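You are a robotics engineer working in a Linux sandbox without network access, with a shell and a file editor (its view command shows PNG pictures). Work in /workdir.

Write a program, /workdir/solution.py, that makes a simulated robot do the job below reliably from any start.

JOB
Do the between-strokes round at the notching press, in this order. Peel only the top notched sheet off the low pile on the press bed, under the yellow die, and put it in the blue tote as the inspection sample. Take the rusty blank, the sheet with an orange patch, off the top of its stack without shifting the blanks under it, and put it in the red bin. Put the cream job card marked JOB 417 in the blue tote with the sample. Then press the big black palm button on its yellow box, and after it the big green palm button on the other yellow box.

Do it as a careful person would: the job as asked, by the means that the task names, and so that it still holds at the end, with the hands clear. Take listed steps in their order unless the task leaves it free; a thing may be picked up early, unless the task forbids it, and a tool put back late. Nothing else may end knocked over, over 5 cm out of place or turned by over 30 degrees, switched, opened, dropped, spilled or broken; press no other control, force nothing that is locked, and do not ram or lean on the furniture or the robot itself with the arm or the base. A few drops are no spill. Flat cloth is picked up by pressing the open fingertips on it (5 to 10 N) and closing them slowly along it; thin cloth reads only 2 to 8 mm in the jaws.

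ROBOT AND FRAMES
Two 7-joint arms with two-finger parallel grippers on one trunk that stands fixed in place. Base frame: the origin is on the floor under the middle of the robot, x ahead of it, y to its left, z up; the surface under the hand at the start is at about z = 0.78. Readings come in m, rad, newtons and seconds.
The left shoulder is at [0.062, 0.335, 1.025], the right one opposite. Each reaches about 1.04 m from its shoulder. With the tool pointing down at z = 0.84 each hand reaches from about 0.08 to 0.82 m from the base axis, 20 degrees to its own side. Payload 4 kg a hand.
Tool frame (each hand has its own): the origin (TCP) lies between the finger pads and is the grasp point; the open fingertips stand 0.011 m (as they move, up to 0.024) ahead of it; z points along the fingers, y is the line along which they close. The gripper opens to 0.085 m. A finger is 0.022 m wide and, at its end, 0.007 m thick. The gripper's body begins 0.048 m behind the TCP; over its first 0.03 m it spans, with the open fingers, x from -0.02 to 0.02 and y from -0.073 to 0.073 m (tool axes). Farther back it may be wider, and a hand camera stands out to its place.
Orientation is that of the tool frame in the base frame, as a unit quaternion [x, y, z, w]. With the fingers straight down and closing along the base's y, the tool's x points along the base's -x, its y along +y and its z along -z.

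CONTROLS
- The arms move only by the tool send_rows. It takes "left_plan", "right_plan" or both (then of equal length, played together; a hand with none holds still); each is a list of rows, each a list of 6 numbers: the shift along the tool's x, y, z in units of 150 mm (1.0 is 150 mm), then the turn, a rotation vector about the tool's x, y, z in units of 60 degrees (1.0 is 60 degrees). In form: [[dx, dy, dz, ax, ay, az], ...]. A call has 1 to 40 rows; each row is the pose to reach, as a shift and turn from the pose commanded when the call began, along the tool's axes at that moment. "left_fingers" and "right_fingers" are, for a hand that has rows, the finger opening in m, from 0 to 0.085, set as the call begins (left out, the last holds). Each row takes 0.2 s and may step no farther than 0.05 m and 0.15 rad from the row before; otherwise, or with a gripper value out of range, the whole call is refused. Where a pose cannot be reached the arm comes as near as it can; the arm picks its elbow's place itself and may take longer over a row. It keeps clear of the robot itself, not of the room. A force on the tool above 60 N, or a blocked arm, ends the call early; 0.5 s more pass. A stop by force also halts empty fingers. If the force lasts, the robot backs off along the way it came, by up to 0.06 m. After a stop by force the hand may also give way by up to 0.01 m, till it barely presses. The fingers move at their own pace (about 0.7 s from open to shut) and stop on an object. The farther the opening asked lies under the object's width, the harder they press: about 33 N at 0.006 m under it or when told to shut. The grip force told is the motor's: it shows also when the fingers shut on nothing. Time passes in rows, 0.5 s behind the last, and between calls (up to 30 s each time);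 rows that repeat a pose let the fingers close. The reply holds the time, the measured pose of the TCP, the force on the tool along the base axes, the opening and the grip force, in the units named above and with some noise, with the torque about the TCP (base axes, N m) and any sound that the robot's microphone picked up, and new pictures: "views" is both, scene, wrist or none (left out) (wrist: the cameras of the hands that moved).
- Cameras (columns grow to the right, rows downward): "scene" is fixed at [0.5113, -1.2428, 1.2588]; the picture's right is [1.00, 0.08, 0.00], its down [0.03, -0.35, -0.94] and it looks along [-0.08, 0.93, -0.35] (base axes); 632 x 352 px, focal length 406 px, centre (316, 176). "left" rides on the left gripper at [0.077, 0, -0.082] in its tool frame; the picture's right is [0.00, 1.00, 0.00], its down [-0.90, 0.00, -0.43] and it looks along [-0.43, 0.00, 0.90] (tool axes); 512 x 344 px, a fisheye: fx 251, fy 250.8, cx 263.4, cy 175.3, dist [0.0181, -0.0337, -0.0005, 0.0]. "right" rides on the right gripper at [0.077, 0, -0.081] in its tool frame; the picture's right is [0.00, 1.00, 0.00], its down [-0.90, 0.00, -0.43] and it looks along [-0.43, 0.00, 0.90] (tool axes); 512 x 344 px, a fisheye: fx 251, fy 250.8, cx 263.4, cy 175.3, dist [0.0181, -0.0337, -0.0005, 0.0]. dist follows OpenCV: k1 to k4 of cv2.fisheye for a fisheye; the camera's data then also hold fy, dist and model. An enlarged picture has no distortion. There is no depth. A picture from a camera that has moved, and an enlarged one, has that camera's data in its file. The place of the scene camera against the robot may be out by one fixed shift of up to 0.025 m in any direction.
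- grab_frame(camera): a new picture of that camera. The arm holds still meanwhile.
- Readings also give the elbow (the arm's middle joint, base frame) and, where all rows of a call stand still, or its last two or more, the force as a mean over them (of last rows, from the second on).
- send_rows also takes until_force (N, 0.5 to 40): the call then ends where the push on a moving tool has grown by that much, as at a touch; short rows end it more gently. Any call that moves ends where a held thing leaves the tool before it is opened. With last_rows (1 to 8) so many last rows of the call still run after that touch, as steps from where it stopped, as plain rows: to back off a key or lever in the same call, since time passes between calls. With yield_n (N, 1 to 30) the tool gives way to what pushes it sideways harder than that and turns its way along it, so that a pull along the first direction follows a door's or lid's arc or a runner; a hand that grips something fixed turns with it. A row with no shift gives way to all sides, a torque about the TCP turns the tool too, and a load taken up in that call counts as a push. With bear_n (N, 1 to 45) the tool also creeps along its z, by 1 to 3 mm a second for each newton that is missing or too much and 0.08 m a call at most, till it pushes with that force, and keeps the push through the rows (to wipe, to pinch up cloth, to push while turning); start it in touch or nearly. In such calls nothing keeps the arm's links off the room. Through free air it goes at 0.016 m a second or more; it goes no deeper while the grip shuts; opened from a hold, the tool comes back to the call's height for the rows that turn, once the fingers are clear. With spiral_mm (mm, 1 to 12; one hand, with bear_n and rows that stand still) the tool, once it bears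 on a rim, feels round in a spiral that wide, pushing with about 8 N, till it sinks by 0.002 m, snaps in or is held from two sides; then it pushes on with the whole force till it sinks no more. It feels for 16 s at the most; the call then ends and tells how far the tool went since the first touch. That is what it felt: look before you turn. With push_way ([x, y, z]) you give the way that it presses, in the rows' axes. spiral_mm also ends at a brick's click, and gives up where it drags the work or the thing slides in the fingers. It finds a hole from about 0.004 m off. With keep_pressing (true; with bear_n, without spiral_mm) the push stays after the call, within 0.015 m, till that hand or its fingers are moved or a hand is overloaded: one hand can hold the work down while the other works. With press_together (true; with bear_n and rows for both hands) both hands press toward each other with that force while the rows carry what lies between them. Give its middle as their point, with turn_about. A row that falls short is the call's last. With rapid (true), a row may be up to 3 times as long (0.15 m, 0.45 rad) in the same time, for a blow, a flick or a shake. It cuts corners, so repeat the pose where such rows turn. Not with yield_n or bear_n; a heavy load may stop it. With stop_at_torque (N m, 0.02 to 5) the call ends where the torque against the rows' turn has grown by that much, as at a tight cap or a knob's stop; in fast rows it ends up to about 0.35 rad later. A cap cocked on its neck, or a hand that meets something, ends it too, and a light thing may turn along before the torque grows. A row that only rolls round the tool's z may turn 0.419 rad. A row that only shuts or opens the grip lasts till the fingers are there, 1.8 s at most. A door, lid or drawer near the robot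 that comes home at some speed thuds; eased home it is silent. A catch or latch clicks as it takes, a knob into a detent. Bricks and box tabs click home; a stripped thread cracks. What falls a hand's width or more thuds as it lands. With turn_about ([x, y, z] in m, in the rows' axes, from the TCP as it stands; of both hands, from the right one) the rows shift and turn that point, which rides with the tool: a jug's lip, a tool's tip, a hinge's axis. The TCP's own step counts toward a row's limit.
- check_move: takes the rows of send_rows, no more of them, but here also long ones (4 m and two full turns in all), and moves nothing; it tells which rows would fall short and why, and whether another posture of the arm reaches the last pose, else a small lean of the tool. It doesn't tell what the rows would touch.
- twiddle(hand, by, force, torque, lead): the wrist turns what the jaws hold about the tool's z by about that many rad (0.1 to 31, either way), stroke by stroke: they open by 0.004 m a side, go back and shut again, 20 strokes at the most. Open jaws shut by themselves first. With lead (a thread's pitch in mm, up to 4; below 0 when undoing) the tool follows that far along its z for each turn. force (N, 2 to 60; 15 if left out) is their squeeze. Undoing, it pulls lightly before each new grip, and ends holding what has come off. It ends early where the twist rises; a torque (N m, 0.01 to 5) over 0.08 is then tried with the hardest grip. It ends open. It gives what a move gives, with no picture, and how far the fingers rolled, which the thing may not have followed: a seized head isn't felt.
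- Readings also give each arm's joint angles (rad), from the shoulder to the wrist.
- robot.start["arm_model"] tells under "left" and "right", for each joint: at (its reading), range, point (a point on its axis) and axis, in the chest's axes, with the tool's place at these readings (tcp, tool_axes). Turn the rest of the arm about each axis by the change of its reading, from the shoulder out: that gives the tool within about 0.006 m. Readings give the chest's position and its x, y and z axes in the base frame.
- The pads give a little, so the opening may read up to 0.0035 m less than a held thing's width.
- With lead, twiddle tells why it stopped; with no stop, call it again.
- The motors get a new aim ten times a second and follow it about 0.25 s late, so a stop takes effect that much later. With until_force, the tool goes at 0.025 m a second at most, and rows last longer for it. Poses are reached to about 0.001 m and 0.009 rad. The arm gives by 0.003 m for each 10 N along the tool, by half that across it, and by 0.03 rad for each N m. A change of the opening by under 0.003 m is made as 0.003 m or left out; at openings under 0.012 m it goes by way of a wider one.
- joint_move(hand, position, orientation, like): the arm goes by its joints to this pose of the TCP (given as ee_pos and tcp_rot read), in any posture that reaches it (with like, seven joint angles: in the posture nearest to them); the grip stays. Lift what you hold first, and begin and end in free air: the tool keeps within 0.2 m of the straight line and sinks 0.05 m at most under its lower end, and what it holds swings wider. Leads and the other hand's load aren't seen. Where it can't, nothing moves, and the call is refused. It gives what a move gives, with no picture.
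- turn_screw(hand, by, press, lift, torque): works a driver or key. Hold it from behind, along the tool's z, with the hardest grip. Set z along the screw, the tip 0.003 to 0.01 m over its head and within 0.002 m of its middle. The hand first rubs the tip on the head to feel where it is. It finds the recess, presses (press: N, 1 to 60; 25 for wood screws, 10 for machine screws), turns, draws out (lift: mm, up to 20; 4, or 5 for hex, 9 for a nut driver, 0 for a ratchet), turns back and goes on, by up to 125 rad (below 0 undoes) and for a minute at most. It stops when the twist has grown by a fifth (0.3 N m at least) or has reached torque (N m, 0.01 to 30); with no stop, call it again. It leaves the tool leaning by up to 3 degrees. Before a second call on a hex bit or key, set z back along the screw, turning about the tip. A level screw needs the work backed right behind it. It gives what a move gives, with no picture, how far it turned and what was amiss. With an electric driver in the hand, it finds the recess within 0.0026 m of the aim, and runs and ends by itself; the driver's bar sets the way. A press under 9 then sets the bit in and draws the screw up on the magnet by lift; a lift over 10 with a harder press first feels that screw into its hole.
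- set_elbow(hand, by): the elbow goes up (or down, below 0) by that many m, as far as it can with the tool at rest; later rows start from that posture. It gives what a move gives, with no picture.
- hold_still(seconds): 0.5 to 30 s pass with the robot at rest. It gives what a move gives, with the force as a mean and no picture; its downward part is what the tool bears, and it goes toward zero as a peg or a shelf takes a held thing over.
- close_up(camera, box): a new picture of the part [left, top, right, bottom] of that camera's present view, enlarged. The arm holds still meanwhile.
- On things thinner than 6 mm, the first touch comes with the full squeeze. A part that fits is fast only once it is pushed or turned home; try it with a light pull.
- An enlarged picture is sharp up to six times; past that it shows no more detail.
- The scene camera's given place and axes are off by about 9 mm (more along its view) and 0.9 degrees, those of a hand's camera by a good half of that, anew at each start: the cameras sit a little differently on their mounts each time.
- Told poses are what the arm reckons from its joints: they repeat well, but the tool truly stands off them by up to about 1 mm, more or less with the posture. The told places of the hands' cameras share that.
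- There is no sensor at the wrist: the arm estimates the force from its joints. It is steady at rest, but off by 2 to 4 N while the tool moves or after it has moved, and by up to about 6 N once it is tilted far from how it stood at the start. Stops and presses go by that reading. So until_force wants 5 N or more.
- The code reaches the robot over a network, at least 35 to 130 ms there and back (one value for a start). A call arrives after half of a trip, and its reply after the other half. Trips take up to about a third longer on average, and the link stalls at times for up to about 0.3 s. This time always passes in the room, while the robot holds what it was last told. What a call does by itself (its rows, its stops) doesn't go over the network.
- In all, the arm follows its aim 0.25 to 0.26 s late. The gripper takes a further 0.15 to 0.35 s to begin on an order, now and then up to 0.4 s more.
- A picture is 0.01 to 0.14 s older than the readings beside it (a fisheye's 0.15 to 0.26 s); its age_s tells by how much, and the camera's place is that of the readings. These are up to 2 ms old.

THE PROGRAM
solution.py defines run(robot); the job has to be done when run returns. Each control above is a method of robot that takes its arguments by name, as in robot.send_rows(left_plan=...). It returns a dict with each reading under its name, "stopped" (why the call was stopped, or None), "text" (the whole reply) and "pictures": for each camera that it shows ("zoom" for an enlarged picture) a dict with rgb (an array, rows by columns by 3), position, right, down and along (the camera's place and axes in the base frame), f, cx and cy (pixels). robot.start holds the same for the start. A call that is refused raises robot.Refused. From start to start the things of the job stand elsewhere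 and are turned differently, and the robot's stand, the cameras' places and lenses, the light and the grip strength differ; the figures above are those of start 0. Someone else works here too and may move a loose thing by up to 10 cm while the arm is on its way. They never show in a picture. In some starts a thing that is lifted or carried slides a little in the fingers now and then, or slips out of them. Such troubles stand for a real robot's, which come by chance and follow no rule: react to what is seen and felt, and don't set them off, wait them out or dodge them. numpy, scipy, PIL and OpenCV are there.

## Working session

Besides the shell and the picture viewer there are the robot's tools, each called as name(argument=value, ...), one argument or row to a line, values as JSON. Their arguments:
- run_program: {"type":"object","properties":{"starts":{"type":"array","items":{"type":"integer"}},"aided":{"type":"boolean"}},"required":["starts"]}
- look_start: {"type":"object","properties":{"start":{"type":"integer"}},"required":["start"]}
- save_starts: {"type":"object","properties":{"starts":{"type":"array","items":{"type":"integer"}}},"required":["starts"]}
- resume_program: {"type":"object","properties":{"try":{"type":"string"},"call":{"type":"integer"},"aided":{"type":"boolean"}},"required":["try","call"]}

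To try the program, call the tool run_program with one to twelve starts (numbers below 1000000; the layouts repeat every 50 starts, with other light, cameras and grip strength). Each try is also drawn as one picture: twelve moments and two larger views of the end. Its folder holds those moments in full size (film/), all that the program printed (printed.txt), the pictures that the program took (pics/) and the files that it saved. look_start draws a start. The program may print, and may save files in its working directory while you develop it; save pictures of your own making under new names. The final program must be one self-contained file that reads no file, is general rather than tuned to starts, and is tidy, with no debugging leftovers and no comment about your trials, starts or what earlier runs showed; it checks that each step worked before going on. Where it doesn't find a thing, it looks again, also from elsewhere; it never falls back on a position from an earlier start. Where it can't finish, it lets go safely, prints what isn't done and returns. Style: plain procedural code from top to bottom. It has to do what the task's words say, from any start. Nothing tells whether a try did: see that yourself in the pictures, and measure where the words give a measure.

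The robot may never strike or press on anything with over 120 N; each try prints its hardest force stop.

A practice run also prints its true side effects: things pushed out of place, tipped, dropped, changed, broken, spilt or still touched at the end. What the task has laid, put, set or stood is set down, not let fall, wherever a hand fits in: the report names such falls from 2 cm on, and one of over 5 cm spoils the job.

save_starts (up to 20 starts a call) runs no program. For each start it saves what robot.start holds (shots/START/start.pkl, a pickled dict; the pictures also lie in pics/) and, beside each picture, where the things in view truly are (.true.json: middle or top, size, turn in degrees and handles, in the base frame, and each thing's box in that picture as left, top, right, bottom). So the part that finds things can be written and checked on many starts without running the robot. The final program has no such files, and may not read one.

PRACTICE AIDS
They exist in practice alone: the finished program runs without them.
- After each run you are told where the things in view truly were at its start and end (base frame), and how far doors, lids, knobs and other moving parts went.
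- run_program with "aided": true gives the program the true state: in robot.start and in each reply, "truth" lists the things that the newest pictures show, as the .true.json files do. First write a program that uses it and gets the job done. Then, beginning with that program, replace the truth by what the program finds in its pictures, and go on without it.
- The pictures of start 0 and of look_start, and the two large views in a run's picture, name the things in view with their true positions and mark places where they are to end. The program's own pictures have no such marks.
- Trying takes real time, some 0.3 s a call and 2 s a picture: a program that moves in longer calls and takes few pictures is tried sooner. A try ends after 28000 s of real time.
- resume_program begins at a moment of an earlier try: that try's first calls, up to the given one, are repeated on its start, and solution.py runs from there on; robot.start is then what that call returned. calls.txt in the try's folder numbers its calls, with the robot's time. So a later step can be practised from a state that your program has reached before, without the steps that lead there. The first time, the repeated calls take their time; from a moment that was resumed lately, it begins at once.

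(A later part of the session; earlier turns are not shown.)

```bash
cd /workdir && cat src/p1.py
```

```text
"""The between-strokes round at the notching press.

Each flat thing is slid part way off its support, pinched by its faces, tilted up
about its far edge and set down in its box. Then the two palm buttons are pressed.
Lengths are in metres and angles in degrees; a pose is (position, rotation matrix).
"""
import itertools

import cv2
import numpy as np
from scipy.optimize import least_squares, minimize
from scipy.spatial.transform import Rotation

UP = np.array([0.0, 0.0, 1.0])
SIDE = {"left": 1, "right": -1}
DIRECTIONS = np.array([np.cos(np.arange(72) * np.pi / 36), np.sin(np.arange(72) * np.pi / 36)])
BENCH = 0.78
TRAVEL_HEIGHT = 1.13
BUTTON_TOP = 0.857

# The flat things. top: the height where it lies. edges: the headings to come from.
# standoff, lean, spread: the hand's distance from the edge, pitch and opening as it looks and slides.
# spot, press, slide: where and how hard the fingertips bear, and how far they draw it.
# depth, pitches, preload: reach of the pads over the edge, their slopes, their first push.
STEEL = dict(size=(0.185, 0.12), edges=(0,), standoff=0.076, lean=55, spread=0.085, spot=-0.003, press=7,
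             depth=0.033, pitches=(37, 40, 43, 46), preload=0.009, thickest=0.0012)
SHEET = dict(STEEL, name="notched sheet", top=0.787, slide=0.045, hands=("right", "left"), least=0.3)
BLANK = dict(STEEL, name="rusty blank", top=0.8805, slide=0.042, hands=("left",), least=0.55)
CARD = dict(name="job card", size=(0.127, 0.076), top=0.812, edges=(0, 90, 180, 270), hands=("right", "left"),
            standoff=0.047, lean=70, spread=0.03, spot=0.008, press=5, slide=0.017,
            depth=0.021, pitches=(46, 50), preload=0.002, thickest=0.005,
            colour="white", bottom=0.81, foot=(0.127, 0.076), rounding=0.002, least=0.85)

# The boxes: outer size at the top and at the foot, corner radius, and inner mouth and floor.
TOTE = dict(name="blue tote", colour="blue", top=0.90, bottom=BENCH, size=(0.299, 0.199), foot=(0.275, 0.175),
            rounding=0.018, least=0.45, mouth=(0.272, 0.173), floor=(0.27, 0.166))
BIN = dict(name="red bin", colour="red", top=0.905, bottom=BENCH, size=(0.235, 0.15), foot=(0.225, 0.14),
           rounding=0.004, least=0.5, mouth=(0.22, 0.141), floor=(0.22, 0.136))
BUTTON_BOX = dict(name="button box", colour="yellow", top=0.835, bottom=BENCH, size=(0.075, 0.075),
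                  foot=(0.075, 0.075), rounding=0.006, least=0.5)

# Fixed furniture to keep off, as x and y spans from the black palm button and a z span.
FURNITURE = [
    ((-0.34, 0.07), (-1.2, 1.0), (0.70, BENCH)),     # bench
    ((-0.05, 0.05), (0.14, 0.50), (BENCH, 0.84)),    # control box
    ((-0.032, -0.008), (0.163, 0.187), (0.84, 0.857)),  # reset button
    ((-0.023, 0.013), (0.252, 0.288), (0.84, 0.871)),  # mode selector
    ((-0.03, 0.0), (0.32, 0.40), (0.84, 0.857)),     # stop and start buttons
    ((-0.025, 0.025), (0.425, 0.475), (0.84, 0.885)),  # emergency stop
    ((-0.15, -0.06), (-0.91, -0.81), (BENCH, 0.88)),  # mains isolator
    ((0.331, 0.8), (-0.45, 0.05), (0.877, 1.7)),     # die and ram
    ((0.22, 0.8), (-0.7, -0.35), (1.2, 2.0)),        # flywheel
    ((-0.05, 0.09), (0.8, 0.96), (BENCH, 1.05)),     # bottle
]
# The robot's own arm columns and mast, in the base frame.
COLUMNS = [((0.0, 0.12), (0.27, 0.39), (0.7, 1.1)), ((0.0, 0.12), (-0.39, -0.27), (0.7, 1.1)),
           ((-0.10, -0.02), (-0.04, 0.04), (0.7, 1.6))]

# Where a hand looks over the bench from: x, y to its own side, z, heading and pitch.
OUTLOOKS = [(0.47, 0.22, 1.17, 0, 62), (0.44, 0.52, 1.17, 0, 72), (0.36, 0.06, 1.17, 0, 62),
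            (0.42, 0.30, 1.14, 90, 80), (0.42, 0.42, 1.14, -80, 80), (0.34, 0.40, 1.20, 0, 60)]

state = {}   # the robot, its last reply and the hand cameras' mounts
places = {}  # name -> (position, heading of the long side) as last seen


# ---------------------------------------------------------------- geometry

def heading(angle):
    return np.array([np.cos(np.radians(angle)), np.sin(np.radians(angle)), 0.0 * angle])


def turned(axis, angle):
    return Rotation.from_rotvec(np.multiply(axis, np.radians(angle))).as_matrix()


def tilted(angle, tilt):
    """Axes (ahead, left, normal) of a plane that slopes down towards a heading."""
    return turned(UP, angle) @ turned([0, 1, 0], tilt)


def camera_up(angle, pitch):
    """Tool rotation that points along a heading, pitched down, with the camera on top."""
    return tilted(angle, pitch) @ np.array([[0, 0, 1], [0, -1, 0], [1, 0, 0]])


def tip_ahead(opening):
    """How far the fingertips stand ahead of the TCP at this opening."""
    return np.sqrt(0.0575 ** 2 - (opening / 2 - 0.0056) ** 2) - 0.033


def raised(pose, height):
    return pose[0] + height * UP, pose[1]


def between(start, stops, step, turn):
    """Poses from start through the stops, at most step (m) and turn (rad) apart."""
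    poses = []
    for (p, a), (q, b) in zip([start] + stops, stops):
        twist = Rotation.from_matrix(a.T @ b).as_rotvec()
        count = int(np.ceil(max(np.linalg.norm(q - p) / step, np.linalg.norm(twist) / turn, 1)))
        for share in np.arange(1, count + 1) / count:
            poses.append((p + (q - p) * share, a @ Rotation.from_rotvec(twist * share).as_matrix()))
    return poses


# ---------------------------------------------------------------- clearance

def hand_balls(opening):
    """Spheres (x, y, z, radius) in the tool frame that cover the hand and wrist."""
    tip, bend = tip_ahead(opening), 0.8 * (1 - opening / 0.085)
    link = np.array([opening / 2 + 0.0245, tip - 0.051])
    knuckle = np.array([0.0306 + 0.0315 * np.cos(bend) + 0.0038 * np.sin(bend),
                        -0.0835 + 0.0315 * np.sin(bend) - 0.0038 * np.cos(bend)])
    balls = [(0, 0, z, 0.04) for z in (-0.09, -0.115, -0.14)]
    balls += [(0, 0, z, 0.047) for z in (-0.18, -0.22, -0.26, -0.31)]
    balls += [(0.082, 0, -0.088, 0.024), (-0.048, 0, -0.09, 0.026),
              (0.06, 0.027, -0.152, 0.024), (0.06, -0.027, -0.152, 0.024)]
    for sx, sy in itertools.product((-1, 1), repeat=2):
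        balls += [(sx * 0.007, sy * (opening / 2 + 0.004), tip - back, 0.004) for back in (0.004, 0.018, 0.033)]
        balls += [(sx * 0.011, sy * y, z, 0.009) for y, z in (link, (link + knuckle) / 2, knuckle)]
    return np.array(balls)


def obstacles(target):
    """Blocks (origin, heading, spans) for the furniture, buttons and box walls found so far."""
    blocks = [(np.zeros(3), 0, spans) for spans in COLUMNS]
    if "black" in places:
        blocks += [(places["black"][0] * [1, 1, 0], 0, spans) for spans in FURNITURE]
    for colour in {"black", "green"} & set(places) - {target}:
        blocks.append((places[colour][0] * [1, 1, 0], 0, ((-0.04, 0.04), (-0.04, 0.04), (BENCH, BUTTON_TOP))))
    for box in (TOTE, BIN):
        if box["name"] in places:
            at, angle = places[box["name"]]
            (a, b), (c, d) = np.divide(box["mouth"], 2), np.divide(box["size"], 2)
            walls = [((a, c), (-d, d)), ((-c, -a), (-d, d)), ((-c, c), (b, d)), ((-c, c), (-d, -b))]
            blocks += [(at * [1, 1, 0], angle, wall + ((BENCH, box["top"]),)) for wall in walls]
    return blocks


def clearance(poses, opening, loaded=False, target=None):
    """Smallest gap between the hand at these poses, loaded or not, and any obstacle but its target."""
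    balls = np.vstack([hand_balls(opening)] + [(0, 0, 0.04, 0.13)] * loaded)
    points = np.array([p + balls[:, :3] @ rotation.T for p, rotation in poses])
    gap = 1.0
    for origin, angle, spans in obstacles(target):
        low, high = np.transpose(spans)
        local = (points - origin) @ turned(UP, angle)
        outside = np.maximum(low - local, local - high)
        distance = np.linalg.norm(np.maximum(outside, 0), axis=2) + np.minimum(outside.max(axis=2), 0)
        gap = min(gap, (distance - balls[:, 3]).min())
    return gap


def crowding(gap):
    """Cost of passing an obstacle this closely."""
    return np.inf if gap < 0.003 else 100 * max(0.012 - gap, 0)


# ---------------------------------------------------------------- arm model

def forward(hand, joints):
    """Tool positions and rotations, joint points and joint axes for a batch of postures."""
    model = state["robot"].start["arm_model"][hand]
    rotation = np.tile(np.eye(3), (len(joints), 1, 1))
    shift = np.tile(state["robot"].start["chest position"], (len(joints), 1))
    points, axes = [], []
    for i, (axis, point) in enumerate(zip(np.array(model["axis"]), np.array(model["point"]))):
        points.append(rotation @ point + shift)
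        axes.append(rotation @ axis)
        step = Rotation.from_rotvec(np.outer(joints[:, i] - model["at"][i], axis)).as_matrix()
        shift = shift + np.einsum("nij,nj->ni", rotation, point - step @ point)
        rotation = rotation @ step
    return (rotation @ model["tcp"] + shift, rotation @ np.transpose(model["tool_axes"]),
            np.stack(points, 1), np.stack(axes, 1))


def joint_limits(hand):
    return np.transpose(state["robot"].start["arm_model"][hand]["range"])


def inverse(hand, joints, pose, rounds):
    """Damped least squares from a batch of postures to a pose; also tells which arrived."""
    for _ in range(rounds):
        tcp, rotation, points, axes = forward(hand, joints)
        twist = Rotation.from_matrix(pose[1] @ rotation.transpose(0, 2, 1)).as_rotvec()
        error = np.hstack([pose[0] - tcp, 0.3 * twist])
        rates = np.concatenate([np.cross(axes, tcp[:, None] - points), 0.3 * axes], axis=2)
        step = rates @ np.linalg.solve(rates.transpose(0, 2, 1) @ rates + 1e-3 * np.eye(6), error[..., None])
        step = step[..., 0] / np.maximum(1, 2 * np.abs(step).max(axis=1))
        joints = np.clip(joints + step, *joint_limits(hand))
    return joints, np.linalg.norm(error, axis=1) < 0.002


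def strain(hand, joints):
    """Cost of postures near joint limits, twisted, with a straight wrist or a low or inward elbow."""
    low, high = joint_limits(hand)
    room = np.minimum(joints - low, high - joints) * [1, 1, 1, 2, 1, 1, 1]
    elbow = forward(hand, joints)[2][:, 3]
    return (10 * (np.maximum(0.5 - room, 0) ** 2).sum(axis=1) + 2 * np.maximum(0.4 - np.abs(joints[:, 5]), 0)
            + 10 * np.maximum(1.27 - elbow[:, 2], 0) + 5 * np.maximum(0.2 - SIDE[hand] * elbow[:, 1], 0)
            + 10 * np.maximum(-0.05 - elbow[:, 0], 0) + 0.8 * joints[:, 2] ** 2)


def postures(hand, poses):
    """(cost, joints) at the first pose from which the other poses can be followed, cheapest first."""
    now = np.array(state["reply"][hand + "_joint angles"])
    seeds = np.random.default_rng(0).uniform([-1.5, 0, -1, 0.6, -1, 0.5, -3], [1.5, 1, 1, 2, 1, 1.8, 3], (50, 7))
    first, arrived = inverse(hand, np.vstack([now, seeds]), poses[0], 25)
    first = joints = first[arrived]
    if not len(first):
        return []
    cost = strain(hand, first) + 1.5 * (first[:, 5] < 0)
    for stop in between(poses[0], poses[1:], 0.08, 0.35):
        joints, arrived = inverse(hand, joints, stop, 4)
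        cost = np.where(arrived, np.maximum(cost, strain(hand, joints)), np.inf)
    cost += 0.1 * np.linalg.norm(first - now, axis=1)
    return [(cost[i], first[i]) for i in np.argsort(cost) if np.isfinite(cost[i])]


# ---------------------------------------------------------------- motion

def call(control, **arguments):
    """Use a control; readings that its reply lacks are kept from the one before."""
    state["reply"] = {**state["reply"], **getattr(state["robot"], control)(**arguments)}
    return state["reply"]


def tool(hand):
    reply = state["reply"]
    return np.array(reply[hand + "_ee_pos"]), Rotation.from_quat(reply[hand + "_tcp_rot"]).as_matrix()


def opening(hand):
    return state["reply"][hand + "_width"]


def holding(hand):
    return 0.0003 < opening(hand) < 0.005


def as_rows(start, poses):
    origin, axes = start
    return [np.r_[axes.T @ (p - origin) / 0.15,
                  Rotation.from_matrix(axes.T @ rotation).as_rotvec(degrees=True) / 60].tolist()
            for p, rotation in poses]


def send(hand, stops, step=0.035, settle=1, fingers=None, start=None, **options):
    """Send rows through the stops; start is the commanded pose if the arm is held off it.

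    Returns why the robot stopped early, or None.
    """
    start = start or tool(hand)
    poses = between(start, stops, step, 0.11) + [stops[-1]] * settle
    if fingers is not None:
        options[hand + "_fingers"] = float(fingers)
    while poses:
        batch, poses = poses[:26], poses[26:]
        stopped = call("send_rows", **{hand + "_plan": as_rows(start, batch)}, **options)["stopped"]
        if stopped:
            return stopped
        start = batch[-1]
    return None


def move(hand, stops, **options):
    """Move through free air and make sure of arriving."""
    stopped = send(hand, stops, **options)
    if not stopped and np.linalg.norm(tool(hand)[0] - stops[-1][0]) > 0.0015:
        stopped = send(hand, stops[-1:])
    if stopped or np.linalg.norm(tool(hand)[0] - stops[-1][0]) > 0.006:
        raise RuntimeError(f"the {hand} hand did not arrive ({stopped or 'out of reach'})")


def touch(hand, pose, above, below):
    """Go down slowly to a touch that must come near the pose; tell how far above it that was."""
    for _ in range(3):
        stopped = send(hand, [raised(pose, -below - 0.008)], step=0.002, settle=0, until_force=5)
        height = tool(hand)[0][2] - pose[0][2]
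        if not stopped or height < -below:
            break
        if height < above:
            return height
    raise RuntimeError(f"the {hand} hand felt no touch where it should")


def pose_of(hand, joints):
    tcp, rotation, _, _ = forward(hand, joints[None])
    return tcp[0], rotation[0]


def joints_to(hand, joints, halvings=3):
    """Go to a posture; a move that the robot refuses is made in halves."""
    at, rotation = pose_of(hand, joints)
    try:
        stopped = call("joint_move", hand=hand, position=at.tolist(), like=joints.tolist(),
                       orientation=Rotation.from_matrix(rotation).as_quat().tolist())["stopped"]
    except state["robot"].Refused as refusal:
        if not halvings:
            raise RuntimeError(f"the {hand} arm's move was refused ({refusal})") from None
        joints_to(hand, (joints + state["reply"][hand + "_joint angles"]) / 2, halvings - 1)
        joints_to(hand, joints, halvings - 1)
    else:
        if stopped:
            raise RuntimeError(f"the {hand} arm was stopped on its way ({stopped})")


def can_swing(hand, start, end):
    """Whether the hand stays high and clear on the straight way between two postures."""
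    tcp, rotation, _, _ = forward(hand, np.linspace(start, end, 20)[1:])
    return (tcp[:, 2].min() > 1.05 and rotation[:, 2, 2].max() < 0.2
            and clearance(list(zip(tcp, rotation)), 0.085, holding(hand)) > 0.02)


def route(hand, poses):
    """Postures that lead to the first pose and suit the others, by the fewest swings if the hand is loaded.

    Where the straight way is blocked, the wrist is turned over at the resting place.
    """
    now = np.array(state["reply"][hand + "_joint angles"])
    rest = postures(hand, [rest_pose(hand)])[0][1]
    ways = [(cost + count * (1.5 if holding(hand) else 0.2), [now, *stops, goal])
            for (cost, goal), count in itertools.product(postures(hand, poses), range(4))
            for stops in itertools.combinations([np.r_[rest[:4], now[4:]], rest, np.r_[rest[:4], goal[4:]]], count)]
    for _, way in sorted(ways, key=lambda way: way[0]):
        if all(can_swing(hand, start, end) for start, end in zip(way, way[1:])):
            return way[1:]
    raise RuntimeError(f"the {hand} arm found no way to its work")


def travel(hand, poses):
    """Rise, and go by the joints to the first pose, in a posture that suits the others as well."""
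    rise(hand)
    for joints in route(hand, poses):
        joints_to(hand, joints)


def rest_pose(hand):
    return np.array([0.25, 0.66 * SIDE[hand], 1.18]), camera_up(60 * SIDE[hand], 80)


def overhead(hand, pose):
    """The pose at travelling height, back from the press and leaning as the arm finds easy."""
    at = np.array([min(pose[0][0], 0.55), pose[0][1], TRAVEL_HEIGHT])
    easy = 0.8 * (at - [0.06, 0.33 * SIDE[hand], TRAVEL_HEIGHT]) - UP
    return at, Rotation.align_vectors([easy], [pose[1][:, 2]])[0].as_matrix() @ pose[1]


def rise(hand, back=0):
    """Take the hand up to travelling height, at first also back by some shift."""
    now = tool(hand)
    if now[0][2] < TRAVEL_HEIGHT - 0.02:
        clear = now[0] + back + 0.05 * UP, now[1]
        move(hand, [raised(now, 0.02), clear, overhead(hand, clear)])


def use_only(hand):
    """Put the other arm to rest."""
    other = "left" if hand == "right" else "right"
    if np.linalg.norm(tool(other)[0] - rest_pose(other)[0]) > 0.03:
        travel(other, [rest_pose(other)])
```

```bash
cd /workdir && cat src/p2a.py src/p2b.py
```

```text
# ---------------------------------------------------------------- cameras

def project(view, points):
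    """Pixels of base-frame points in a hand camera's fisheye picture."""
    x, y, z = np.moveaxis((points - view["at"]) @ view["axes"], -1, 0)
    radius = np.hypot(x, y) + 1e-9
    angle = np.minimum(np.arctan2(radius, z), 1.4)
    scale = angle * np.polyval([*view["dist"][::-1], 1], angle ** 2) / radius
    return np.stack([view["cx"] + view["f"] * x * scale, view["cy"] + view["fy"] * y * scale], -1) - 0.5


def on_level(view, pixels, height):
    """Points where the rays through these pixels meet a level plane."""
    offset = (pixels + 0.5 - [view["cx"], view["cy"]]) / [view["f"], view["fy"]]
    angle = bent = np.linalg.norm(offset, axis=-1, keepdims=True) + 1e-9
    for _ in range(8):
        angle = bent / np.polyval([*view["dist"][::-1], 1], angle ** 2)
    rays = np.concatenate([offset / bent * np.sin(angle), np.cos(angle)], -1) @ view["axes"].T
    return view["at"] + rays * (height - view["at"][2]) / np.minimum(rays[..., 2:], -0.05)


def sample(view, image, points):
    """Values of an image at a two-dimensional array of base-frame points."""
    return cv2.remap(image, project(view, points).astype(np.float32), None, cv2.INTER_LINEAR)


def remounted(view, mount):
    """The view with its camera shifted and turned on its mount."""
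    at, axes = view["told"]
    return dict(view, at=at + axes @ mount[:3], axes=axes @ Rotation.from_rotvec(mount[3:]).as_matrix())


def white_balanced(rgb):
    """The picture without its colour cast, judged by its grayish pixels."""
    grayish = rgb[(np.ptp(rgb, axis=2) < 0.3 * rgb.max(axis=2)) & (rgb.min(axis=2) > 30) & (rgb.max(axis=2) < 245)]
    cast = np.median(grayish / grayish.mean(axis=1, keepdims=True), axis=0) if len(grayish) else 1
    return np.minimum(rgb / cast, 255)


def as_view(hand, picture):
    """A picture with its camera's place, and a mask of what the lens and the fingers leave clear."""
    told = np.array(picture["position"]), np.column_stack([picture[axis] for axis in ("right", "down", "along")])
    view = remounted(dict(picture, told=told), state["mounts"][hand])
    view["raw"] = np.asarray(picture["rgb"], np.float32)
    view["rgb"] = white_balanced(view["raw"])
    clear = np.zeros(view["rgb"].shape[:2], np.uint8)
    cv2.circle(clear, (round(view["cx"]), round(view["cy"])), round(0.98 * view["f"]), 1, -1)
    at, rotation = tool(hand)
    for *ball, radius in hand_balls(opening(hand))[11:]:
        centre = at + rotation @ ball
        size = view["f"] * (radius + 0.005) / np.linalg.norm(centre - view["at"])
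        cv2.circle(clear, project(view, centre).round().astype(int), round(size), 0, -1)
    view["clear"] = cv2.erode(clear, np.ones((5, 5)), borderValue=0).astype(np.float32)
    return view


def look(hand):
    call("hold_still", seconds=0.5)
    return as_view(hand, call("grab_frame", camera=hand)["pictures"][hand])


def level_grid(centre, angle, size, step):
    """Points of a level rectangle; rows run along the heading, columns to its left."""
    along, across = [np.arange(-side / 2, side / 2, step) for side in size]
    return centre + along[:, None, None] * heading(angle) + across[None, :, None] * heading(angle + 90)


def summit(before, peak, after):
    """Where a parabola through three neighbouring values peaks, in steps from the middle one."""
    return np.clip(0.5 * (before - after) / min(before - 2 * peak + after, -1e-9), -1, 1)


# ---------------------------------------------------------------- calibrating the hand cameras

def bench_grid(hand):
    return level_grid(np.array([0.42, 0.35 * SIDE[hand], BENCH]), 0, (0.6, 1.1), 0.0015)


def bench_pattern(view, grid):
    """The mottling of the bare bench at these points, and where it can be seen."""
    rgb = sample(view, view["rgb"], grid)
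    gray = np.log(rgb.mean(axis=2) + 8)
    bare = (rgb.max(axis=2) < 170) & (np.ptp(rgb, axis=2) < 0.25 * rgb.max(axis=2) + 10)
    bare &= (sample(view, view["clear"], grid) > 0.99) & (np.linalg.norm(grid - view["at"], axis=2) < 0.62)
    bare = cv2.erode(bare.astype(np.float32), np.ones((9, 9)))
    smooth = cv2.GaussianBlur(gray * bare, (0, 0), 6) / (cv2.GaussianBlur(bare, (0, 0), 6) + 1e-6)
    return np.clip(cv2.GaussianBlur(gray, (0, 0), 1) - smooth, -0.1, 0.1) * bare, bare


def bare_spot(hand, views):
    """The middle of the widest stretch of bare bench on this hand's side."""
    grid = bench_grid(hand)
    bare = cv2.GaussianBlur(np.max([bench_pattern(view, grid)[1] for view in views], axis=0)
                            * (np.abs(grid[..., 0] - 0.43) < 0.16), (0, 0), 50)
    handy = (np.abs(grid[..., 0] - 0.43) < 0.03) & (np.abs(grid[..., 1] * SIDE[hand] - 0.42) < 0.28)
    return grid.reshape(-1, 3)[np.argmax(bare * handy)]


def bench_matches(views, grid):
    """For each pair of views, the pairs of pixels at which both show the same spot of the bench."""
    half, reach = 16, 12
    edge, matches = half + reach, []
    patterns = [(view, *bench_pattern(view, grid)) for view in views]
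    for (one, first, first_bare), (other, second, second_bare) in itertools.combinations(patterns, 2):
        shared = cv2.blur(first_bare * second_bare, (2 * half, 2 * half)) > 0.75
        spots = []
        for i, j in np.argwhere(shared[edge:-edge:16, edge:-edge:16]) * 16 + edge:
            score = cv2.matchTemplate(second[i - edge:i + edge + 1, j - edge:j + edge + 1],
                                      first[i - half:i + half + 1, j - half:j + half + 1], cv2.TM_CCOEFF_NORMED)
            a, b = np.unravel_index(score.argmax(), score.shape)
            if score[a, b] > 0.55 and 0 < min(a, b) and max(a, b) < 2 * reach:
                shift = [a - reach + summit(*score[a - 1:a + 2, b]), b - reach + summit(*score[a, b - 1:b + 2]), 0]
                spots.append([grid[i, j], grid[i, j] + 0.0015 * np.array(shift)])
        spots = np.reshape(spots, (-1, 2, 3))
        matches.append((one, project(one, spots[:, 0]), other, project(other, spots[:, 1])))
    return matches


def calibrate(hand, views):
    """Find the camera's true seat on its mount: the one with which its views of the bench agree."""
    mount = state["mounts"][hand]
    for tolerances in ((0.004, 0.001), (0.0007,)):
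        matches = bench_matches([remounted(view, mount) for view in views], bench_grid(hand))

        def gaps(trial):
            apart = [on_level(remounted(one, trial), first, BENCH) - on_level(remounted(other, trial), second, BENCH)
                     for one, first, other, second in matches]
            return np.r_[np.concatenate(apart)[:, :2].ravel(), trial * [0.1, 0.1, 0.1, 0.05, 0.05, 0.05]]

        for tolerance in tolerances:
            fit = least_squares(gaps, mount, loss="cauchy", f_scale=tolerance, x_scale=0.005, ftol=1e-5)
            mount = fit.x
    state["mounts"][hand] = mount
    agreeing = np.sum(np.hypot(*fit.fun[:-6].reshape(-1, 2).T) < 0.001)
    note("MOUNT", hand, 1000 * mount[:3], np.degrees(mount[3:]), agreeing, len(fit.fun) // 2)
    return agreeing


# ---------------------------------------------------------------- recognising things

def coloured(rgb, colour):
    red, green, blue = np.moveaxis(rgb, -1, 0)
    if colour == "blue":
        return blue > np.maximum(1.17 * red, 1.1 * green) + 6
    if colour == "red":
        return (red > 1.45 * green + 8) & (green < 1.35 * blue + 8)
    if colour == "yellow":
        return (np.minimum(red, green) > 1.17 * blue + 8) & (red > 0.9 * green) & (red < 1.35 * green + 5)
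    if colour == "green":
        return green > np.maximum(1.1 * red, blue) + 5
    if colour == "orange":
        return (red > np.maximum(green, blue) + 14) & (blue > 0.5 * red) & (red > 110)
    neutral = np.ptp(rgb, axis=-1) < 0.22 * rgb.max(axis=-1) + 8
    if colour == "black":
        return neutral & (green < red + 10) & (green < 200)
    return neutral & (green > {"white": 150, "pale": 90}[colour])


def patches(view, colour):
    """Outlines, in pixels, of the picture's patches of one colour."""
    mask = (coloured(cv2.GaussianBlur(view["rgb"], (0, 0), 0.7), colour) * view["clear"]).astype(np.uint8)
    return [line[:, 0] for line in cv2.findContours(mask, cv2.RETR_EXTERNAL, cv2.CHAIN_APPROX_NONE)[0]
            if cv2.contourArea(line) > 40]


def extents(view, block, pose):
    """How far the block's colour reaches, at least and at most, in each direction on the level of its top."""
    corners = np.array([[1, 1], [1, -1], [-1, -1], [-1, 1]]) / 2
    axes = turned(UP, pose[2])[:2, :2].T
    top, foot = [pose[:2] + corners * np.subtract(block[part], 2 * block["rounding"]) @ axes for part in ("size", "foot")]
    eye = view["at"]
    foot = eye[:2] + (foot - eye[:2]) * (eye[2] - block["top"]) / (eye[2] - block["bottom"])
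    whole = np.vstack([top, foot])
    return [(points @ DIRECTIONS).max(axis=0) + block["rounding"]
            for points in (whole if block is BUTTON_BOX else top, whole)]


def fit_block(view, block, pose, points, true_edge, own):
    """(quality, centre of the top, heading) of the block whose silhouette fits the outline points.

    Silhouettes are compared by how far they reach in each direction. Directions in which the
    outline is cut off by the fingers or the picture's border do not count, shaded sides only half.
    """
    for margin in (0.02, 0.008, 0):
        if not own.any():
            return 0, None, None
        reach = points[own] @ DIRECTIONS
        seen, counts = reach.max(axis=0), true_edge[own][reach.argmax(axis=0)]
        fit = least_squares(lambda trial: (np.clip(seen, *extents(view, block, trial)) - seen) * counts, pose,
                            loss="cauchy", f_scale=0.003, x_scale=[0.01, 0.01, 5], max_nfev=20)
        pose = fit.x
        top, whole = extents(view, block, pose)
        own = (points @ DIRECTIONS - whole).max(axis=1) < margin
    merit = np.where(whole - top < 0.005, 2, 1.5) * np.exp(-(fit.fun / 0.005) ** 2) - 1
    return np.mean(counts * merit), np.r_[pose[:2], block["top"]], pose[2]


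def blocks_in(view, block):
    """The best fit of the block to each patch of its colour that is about its size and on the bench."""
    lines = patches(view, block["colour"])
    pixels = np.concatenate(lines + [np.zeros((0, 2), int)])
    patch = np.repeat(np.arange(len(lines)), [len(line) for line in lines])
    points = on_level(view, pixels, block["top"])[:, :2]
    true_edge = cv2.erode(view["clear"], np.ones((5, 5)))[pixels[:, 1], pixels[:, 0]] > 0
    fits = []
    for i in range(len(lines)):
        centre, sides, angle = cv2.minAreaRect(points[patch == i].astype(np.float32))
        if 0.15 < centre[0] < 0.75 and abs(centre[1]) < 1 and 0.3 < np.prod(sides) / np.prod(block["size"]) < 3:
            fits.append(max((fit_block(view, block, np.array([*centre, angle + turn]), points, true_edge, patch == i)
                             for turn in (0, 45, 90, 135)), key=lambda fit: fit[0]))
    return [fit for fit in fits if fit[0] > 0]


def edge_contrasts(view, centre, angle, size, reach):
    """Contrast along the near, far, right and left edge of a bright rectangle, for each shift in mm."""
    grid = level_grid(centre, angle, np.add(size, 2 * reach), 0.001)
    gray = cv2.GaussianBlur(sample(view, view["rgb"].mean(axis=2), grid), (0, 0), 1)
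    along, across = np.gradient(gray) * (sample(view, view["clear"], grid) > 0.99)
    (n, m), span = np.round(np.multiply(size, 1000)).astype(int), round(2000 * reach) - 1
    edges = [(along, (m - 16, 1), 0, m // 2), (-along, (m - 16, 1), n, m // 2),
             (across, (1, n - 16), n // 2, 0), (-across, (1, n - 16), n // 2, m)]
    return np.array([cv2.blur(np.sign(slope) * np.sqrt(np.abs(slope)), window)[i:i + span, j:j + span]
                     for slope, window, i, j in edges])


def fit_edges(view, centre, angle, size, weights, reach, turns):
    """(contrast of each edge, centre, heading) of the bright rectangle that fits best near a place."""
    best = (-np.inf,)
    for turn in turns:
        contrasts = edge_contrasts(view, centre, angle + turn, size, reach)
        score = np.tensordot(weights, contrasts, 1)
        i, j = np.add(np.unravel_index(score[1:-1, 1:-1].argmax(), score[1:-1, 1:-1].shape), 1)
        if score[i, j] > best[0]:
            shift = 0.001 * np.array([i + summit(*score[i - 1:i + 2, j]), j + summit(*score[i, j - 1:j + 2])]) - reach
            best = score[i, j], contrasts[:, i, j], centre + turned(UP, angle + turn)[:, :2] @ shift, angle + turn
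    return best[1:]


def dome_colour(view, at):
    """The colour of the palm button on the yellow box at this place, if it is green or black."""
    rgb = sample(view, view["rgb"], level_grid(at * [1, 1, 0] + 0.853 * UP, 0, (0.02, 0.02), 0.002))
    return next((colour for colour in ("green", "black") if coloured(rgb, colour).mean() > 0.7), None)


def blanks_in(view):
    """(quality, centre, heading) of each steel sheet at the stack's height that has an orange patch."""
    fits = []
    for line in patches(view, "orange"):
        patch = on_level(view, line, BLANK["top"])
        ring = patch.mean(axis=0) + 0.045 * heading(np.arange(0, 360, 10)).T
        if (0.02 < np.ptp(patch, axis=0).max() < 0.08 and np.linalg.norm(ring[0] - view["at"]) < 0.7
                and coloured(sample(view, view["rgb"], ring[None]), "pale").mean() > 0.85):
            contrasts, at, angle = fit_edges(view, patch.mean(axis=0), 0, BLANK["size"][::-1], (1, 1, 1, 1),
                                             0.03, range(-90, 90, 3))
            fits.append((contrasts.mean() / 6, at, angle + 90))
    return fits


def piles_in(view):
    """(quality, centre, heading) of the top sheet on the press bed, which lies beyond the two buttons."""
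    if not {"black", "green"} <= set(places):
        return []
    bed = (places["black"][0] + places["green"][0]) / 2 * [1, 1, 0] + [0.28, 0, SHEET["top"]]
    if np.linalg.norm(bed - view["at"]) > 0.8:
        return []
    contrasts, at, angle = fit_edges(view, bed, 0, SHEET["size"][::-1], (1, 1, 1, 1), 0.06, range(-30, 31, 2))
    # The lower sheets fan out towards the robot; only the far edge is surely the top sheet's.
    _, at, angle = fit_edges(view, at + 0.01 * heading(angle), angle, SHEET["size"][::-1], (0, 1, 0.5, 0.5),
                             0.016, range(-10, 11))
    return [(contrasts.mean() / 4, at, angle + 90)]


def remember(name, at, angle):
    """Note a thing's place, with its heading on the same half turn as before."""
    before = places.get(name, (at, angle))[1]
    places[name] = at, before + (angle - before + 90) % 180 - 90


def locate(views, things):
    """Note the places of those of the things that the views show well; returns their names."""
    found = set()
    for thing in things:
        best = {}
        for view in views:
            fits = piles_in(view) if thing is SHEET else blanks_in(view) if thing is BLANK else blocks_in(view, thing)
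            for quality, at, angle in fits:
                name = dome_colour(view, at) if thing is BUTTON_BOX else thing["name"]
                if name and quality > best.get(name, (thing["least"],))[0]:
                    best[name] = quality, at, angle
        for name, (quality, at, angle) in best.items():
            note("QUALITY", name, quality)
            remember(name, at, angle)
        found |= set(best)
    return found


def find_flat(hand, flat, angle, drawn):
    """Measure the flat closely: by its near edge where that stands out over the support, else by its far edge."""
    at, angle, length, width = facing(flat, angle)
    ends = (1, 0) if drawn or flat is CARD else (0, 1)
    view = look(hand)
    contrasts, at, found = fit_edges(view, at - drawn * heading(angle), angle, (length, width), (*ends, 0.5, 0.5),
                                     0.035, range(-12, 13))
    locate([view], (TOTE, BIN))
    note("EDGES", contrasts)
    rust = coloured(sample(view, view["rgb"], level_grid(at, found, (0.08, 0.1), 0.002)), "orange").sum()
    if np.dot(ends, contrasts[:2]) < 2.2 or contrasts[2:].max() < 1.2 or flat is BLANK and rust < 20:
        return False
    remember(flat["name"], at, places[flat["name"]][1] + found - angle)
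    return True


def lies_in(view, flat, box):
    """Whether the view shows the flat in the box.

    It is told from glare by its sharp outline, and the card from the sheet by its tint and print.
    """
    at, angle = places[box["name"]]
    grid = level_grid(at * [1, 1, 0] + (BENCH + 0.005) * UP, angle, box["floor"], 0.002)
    rgb, near = cv2.GaussianBlur(sample(view, view["rgb"], grid), (0, 0), 1.5), np.ones((5, 5))
    clear = sample(view, view["clear"], grid) > 0.99
    pale = (coloured(rgb, "pale") & clear).astype(np.uint8)
    outline = (pale > cv2.erode(pale, None)) & (cv2.erode(clear.astype(np.uint8), near) > 0)
    if not outline.any() or np.median(cv2.morphologyEx(rgb.min(axis=2), cv2.MORPH_GRADIENT, near)[outline]) < 32:
        return False
    pale = cv2.erode(pale, near) > 0
    if flat is CARD and pale.any():
        raw = sample(view, view["raw"], grid)
        tint = cv2.GaussianBlur(raw[..., 0] - raw[..., 2], (0, 0), 1.5)
        ink = cv2.morphologyEx(raw.mean(axis=2), cv2.MORPH_BLACKHAT, np.ones((7, 7))) * pale
        pale &= (tint > np.percentile(tint[pale], 30) + 9) | (cv2.dilate(ink, near) > 30)
    note("IN BOX", pale.sum() * 0.002 ** 2 / np.prod(flat["size"]))
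    return pale.sum() * 0.002 ** 2 > 0.18 * np.prod(flat["size"])


# ---------------------------------------------------------------- looking around

def look_from(hand, outlook):
    x, y, z, angle, pitch = outlook
    travel(hand, [(np.array([x, y * SIDE[hand], z]), camera_up(angle * SIDE[hand], pitch))])
    return look(hand)


def search(name, thing, hands):
    """Look from one place after another, first near where it last was, until the thing is found."""
    tries = list(itertools.product(hands, OUTLOOKS))
    if name in places:
        x, y, _ = places[name][0]
        nearby = [(hand, (np.clip(x - 0.06, 0.28, 0.55), y * SIDE[hand], 1.17, 0, 72)) for hand in hands]
        tries = [(hand, outlook) for hand, outlook in nearby if outlook[1] > -0.2][:1] + tries
    for hand, outlook in tries:
        use_only(hand)
        if name in locate([look_from(hand, outlook)], [thing]):
            return
    raise RuntimeError(f"the {name} {'palm button ' * (thing is BUTTON_BOX)}was not found")


def survey():
    """Calibrate both hand cameras over a bare spot of the bench, and find everything."""
    views = {hand: [as_view(hand, state["robot"].start["pictures"][hand])] for hand in SIDE}
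    for hand in SIDE:
        send(hand, [tool(hand)], fingers=0.016)
        views[hand] += [look_from(hand, outlook) for outlook in OUTLOOKS[:2]]
        spot = bare_spot(hand, views[hand])
        places[hand + " spot"] = spot, 90
        poses = [(spot + height * UP, camera_up(angle, 90))
                 for height, angle in ((0.35, 80), (0.17, 80), (0.17, 0), (0.17, -80), (0.35, -80))]
        travel(hand, poses)
        for pose in poses:
            move(hand, [pose])
            views[hand].append(look(hand))
        travel(hand, [rest_pose(hand)])
        if calibrate(hand, views[hand]) < 40:
            print(f"The {hand} camera could be calibrated only roughly.")
    views = [remounted(view, state["mounts"][hand]) for hand in SIDE for view in views[hand]]
    for name, thing in (("black", BUTTON_BOX), ("green", BUTTON_BOX),
                        *((thing["name"], thing) for thing in (TOTE, BIN, CARD, BLANK, SHEET))):
        if name not in places and name not in locate(views, [thing]):
            search(name, thing, SIDE)
```

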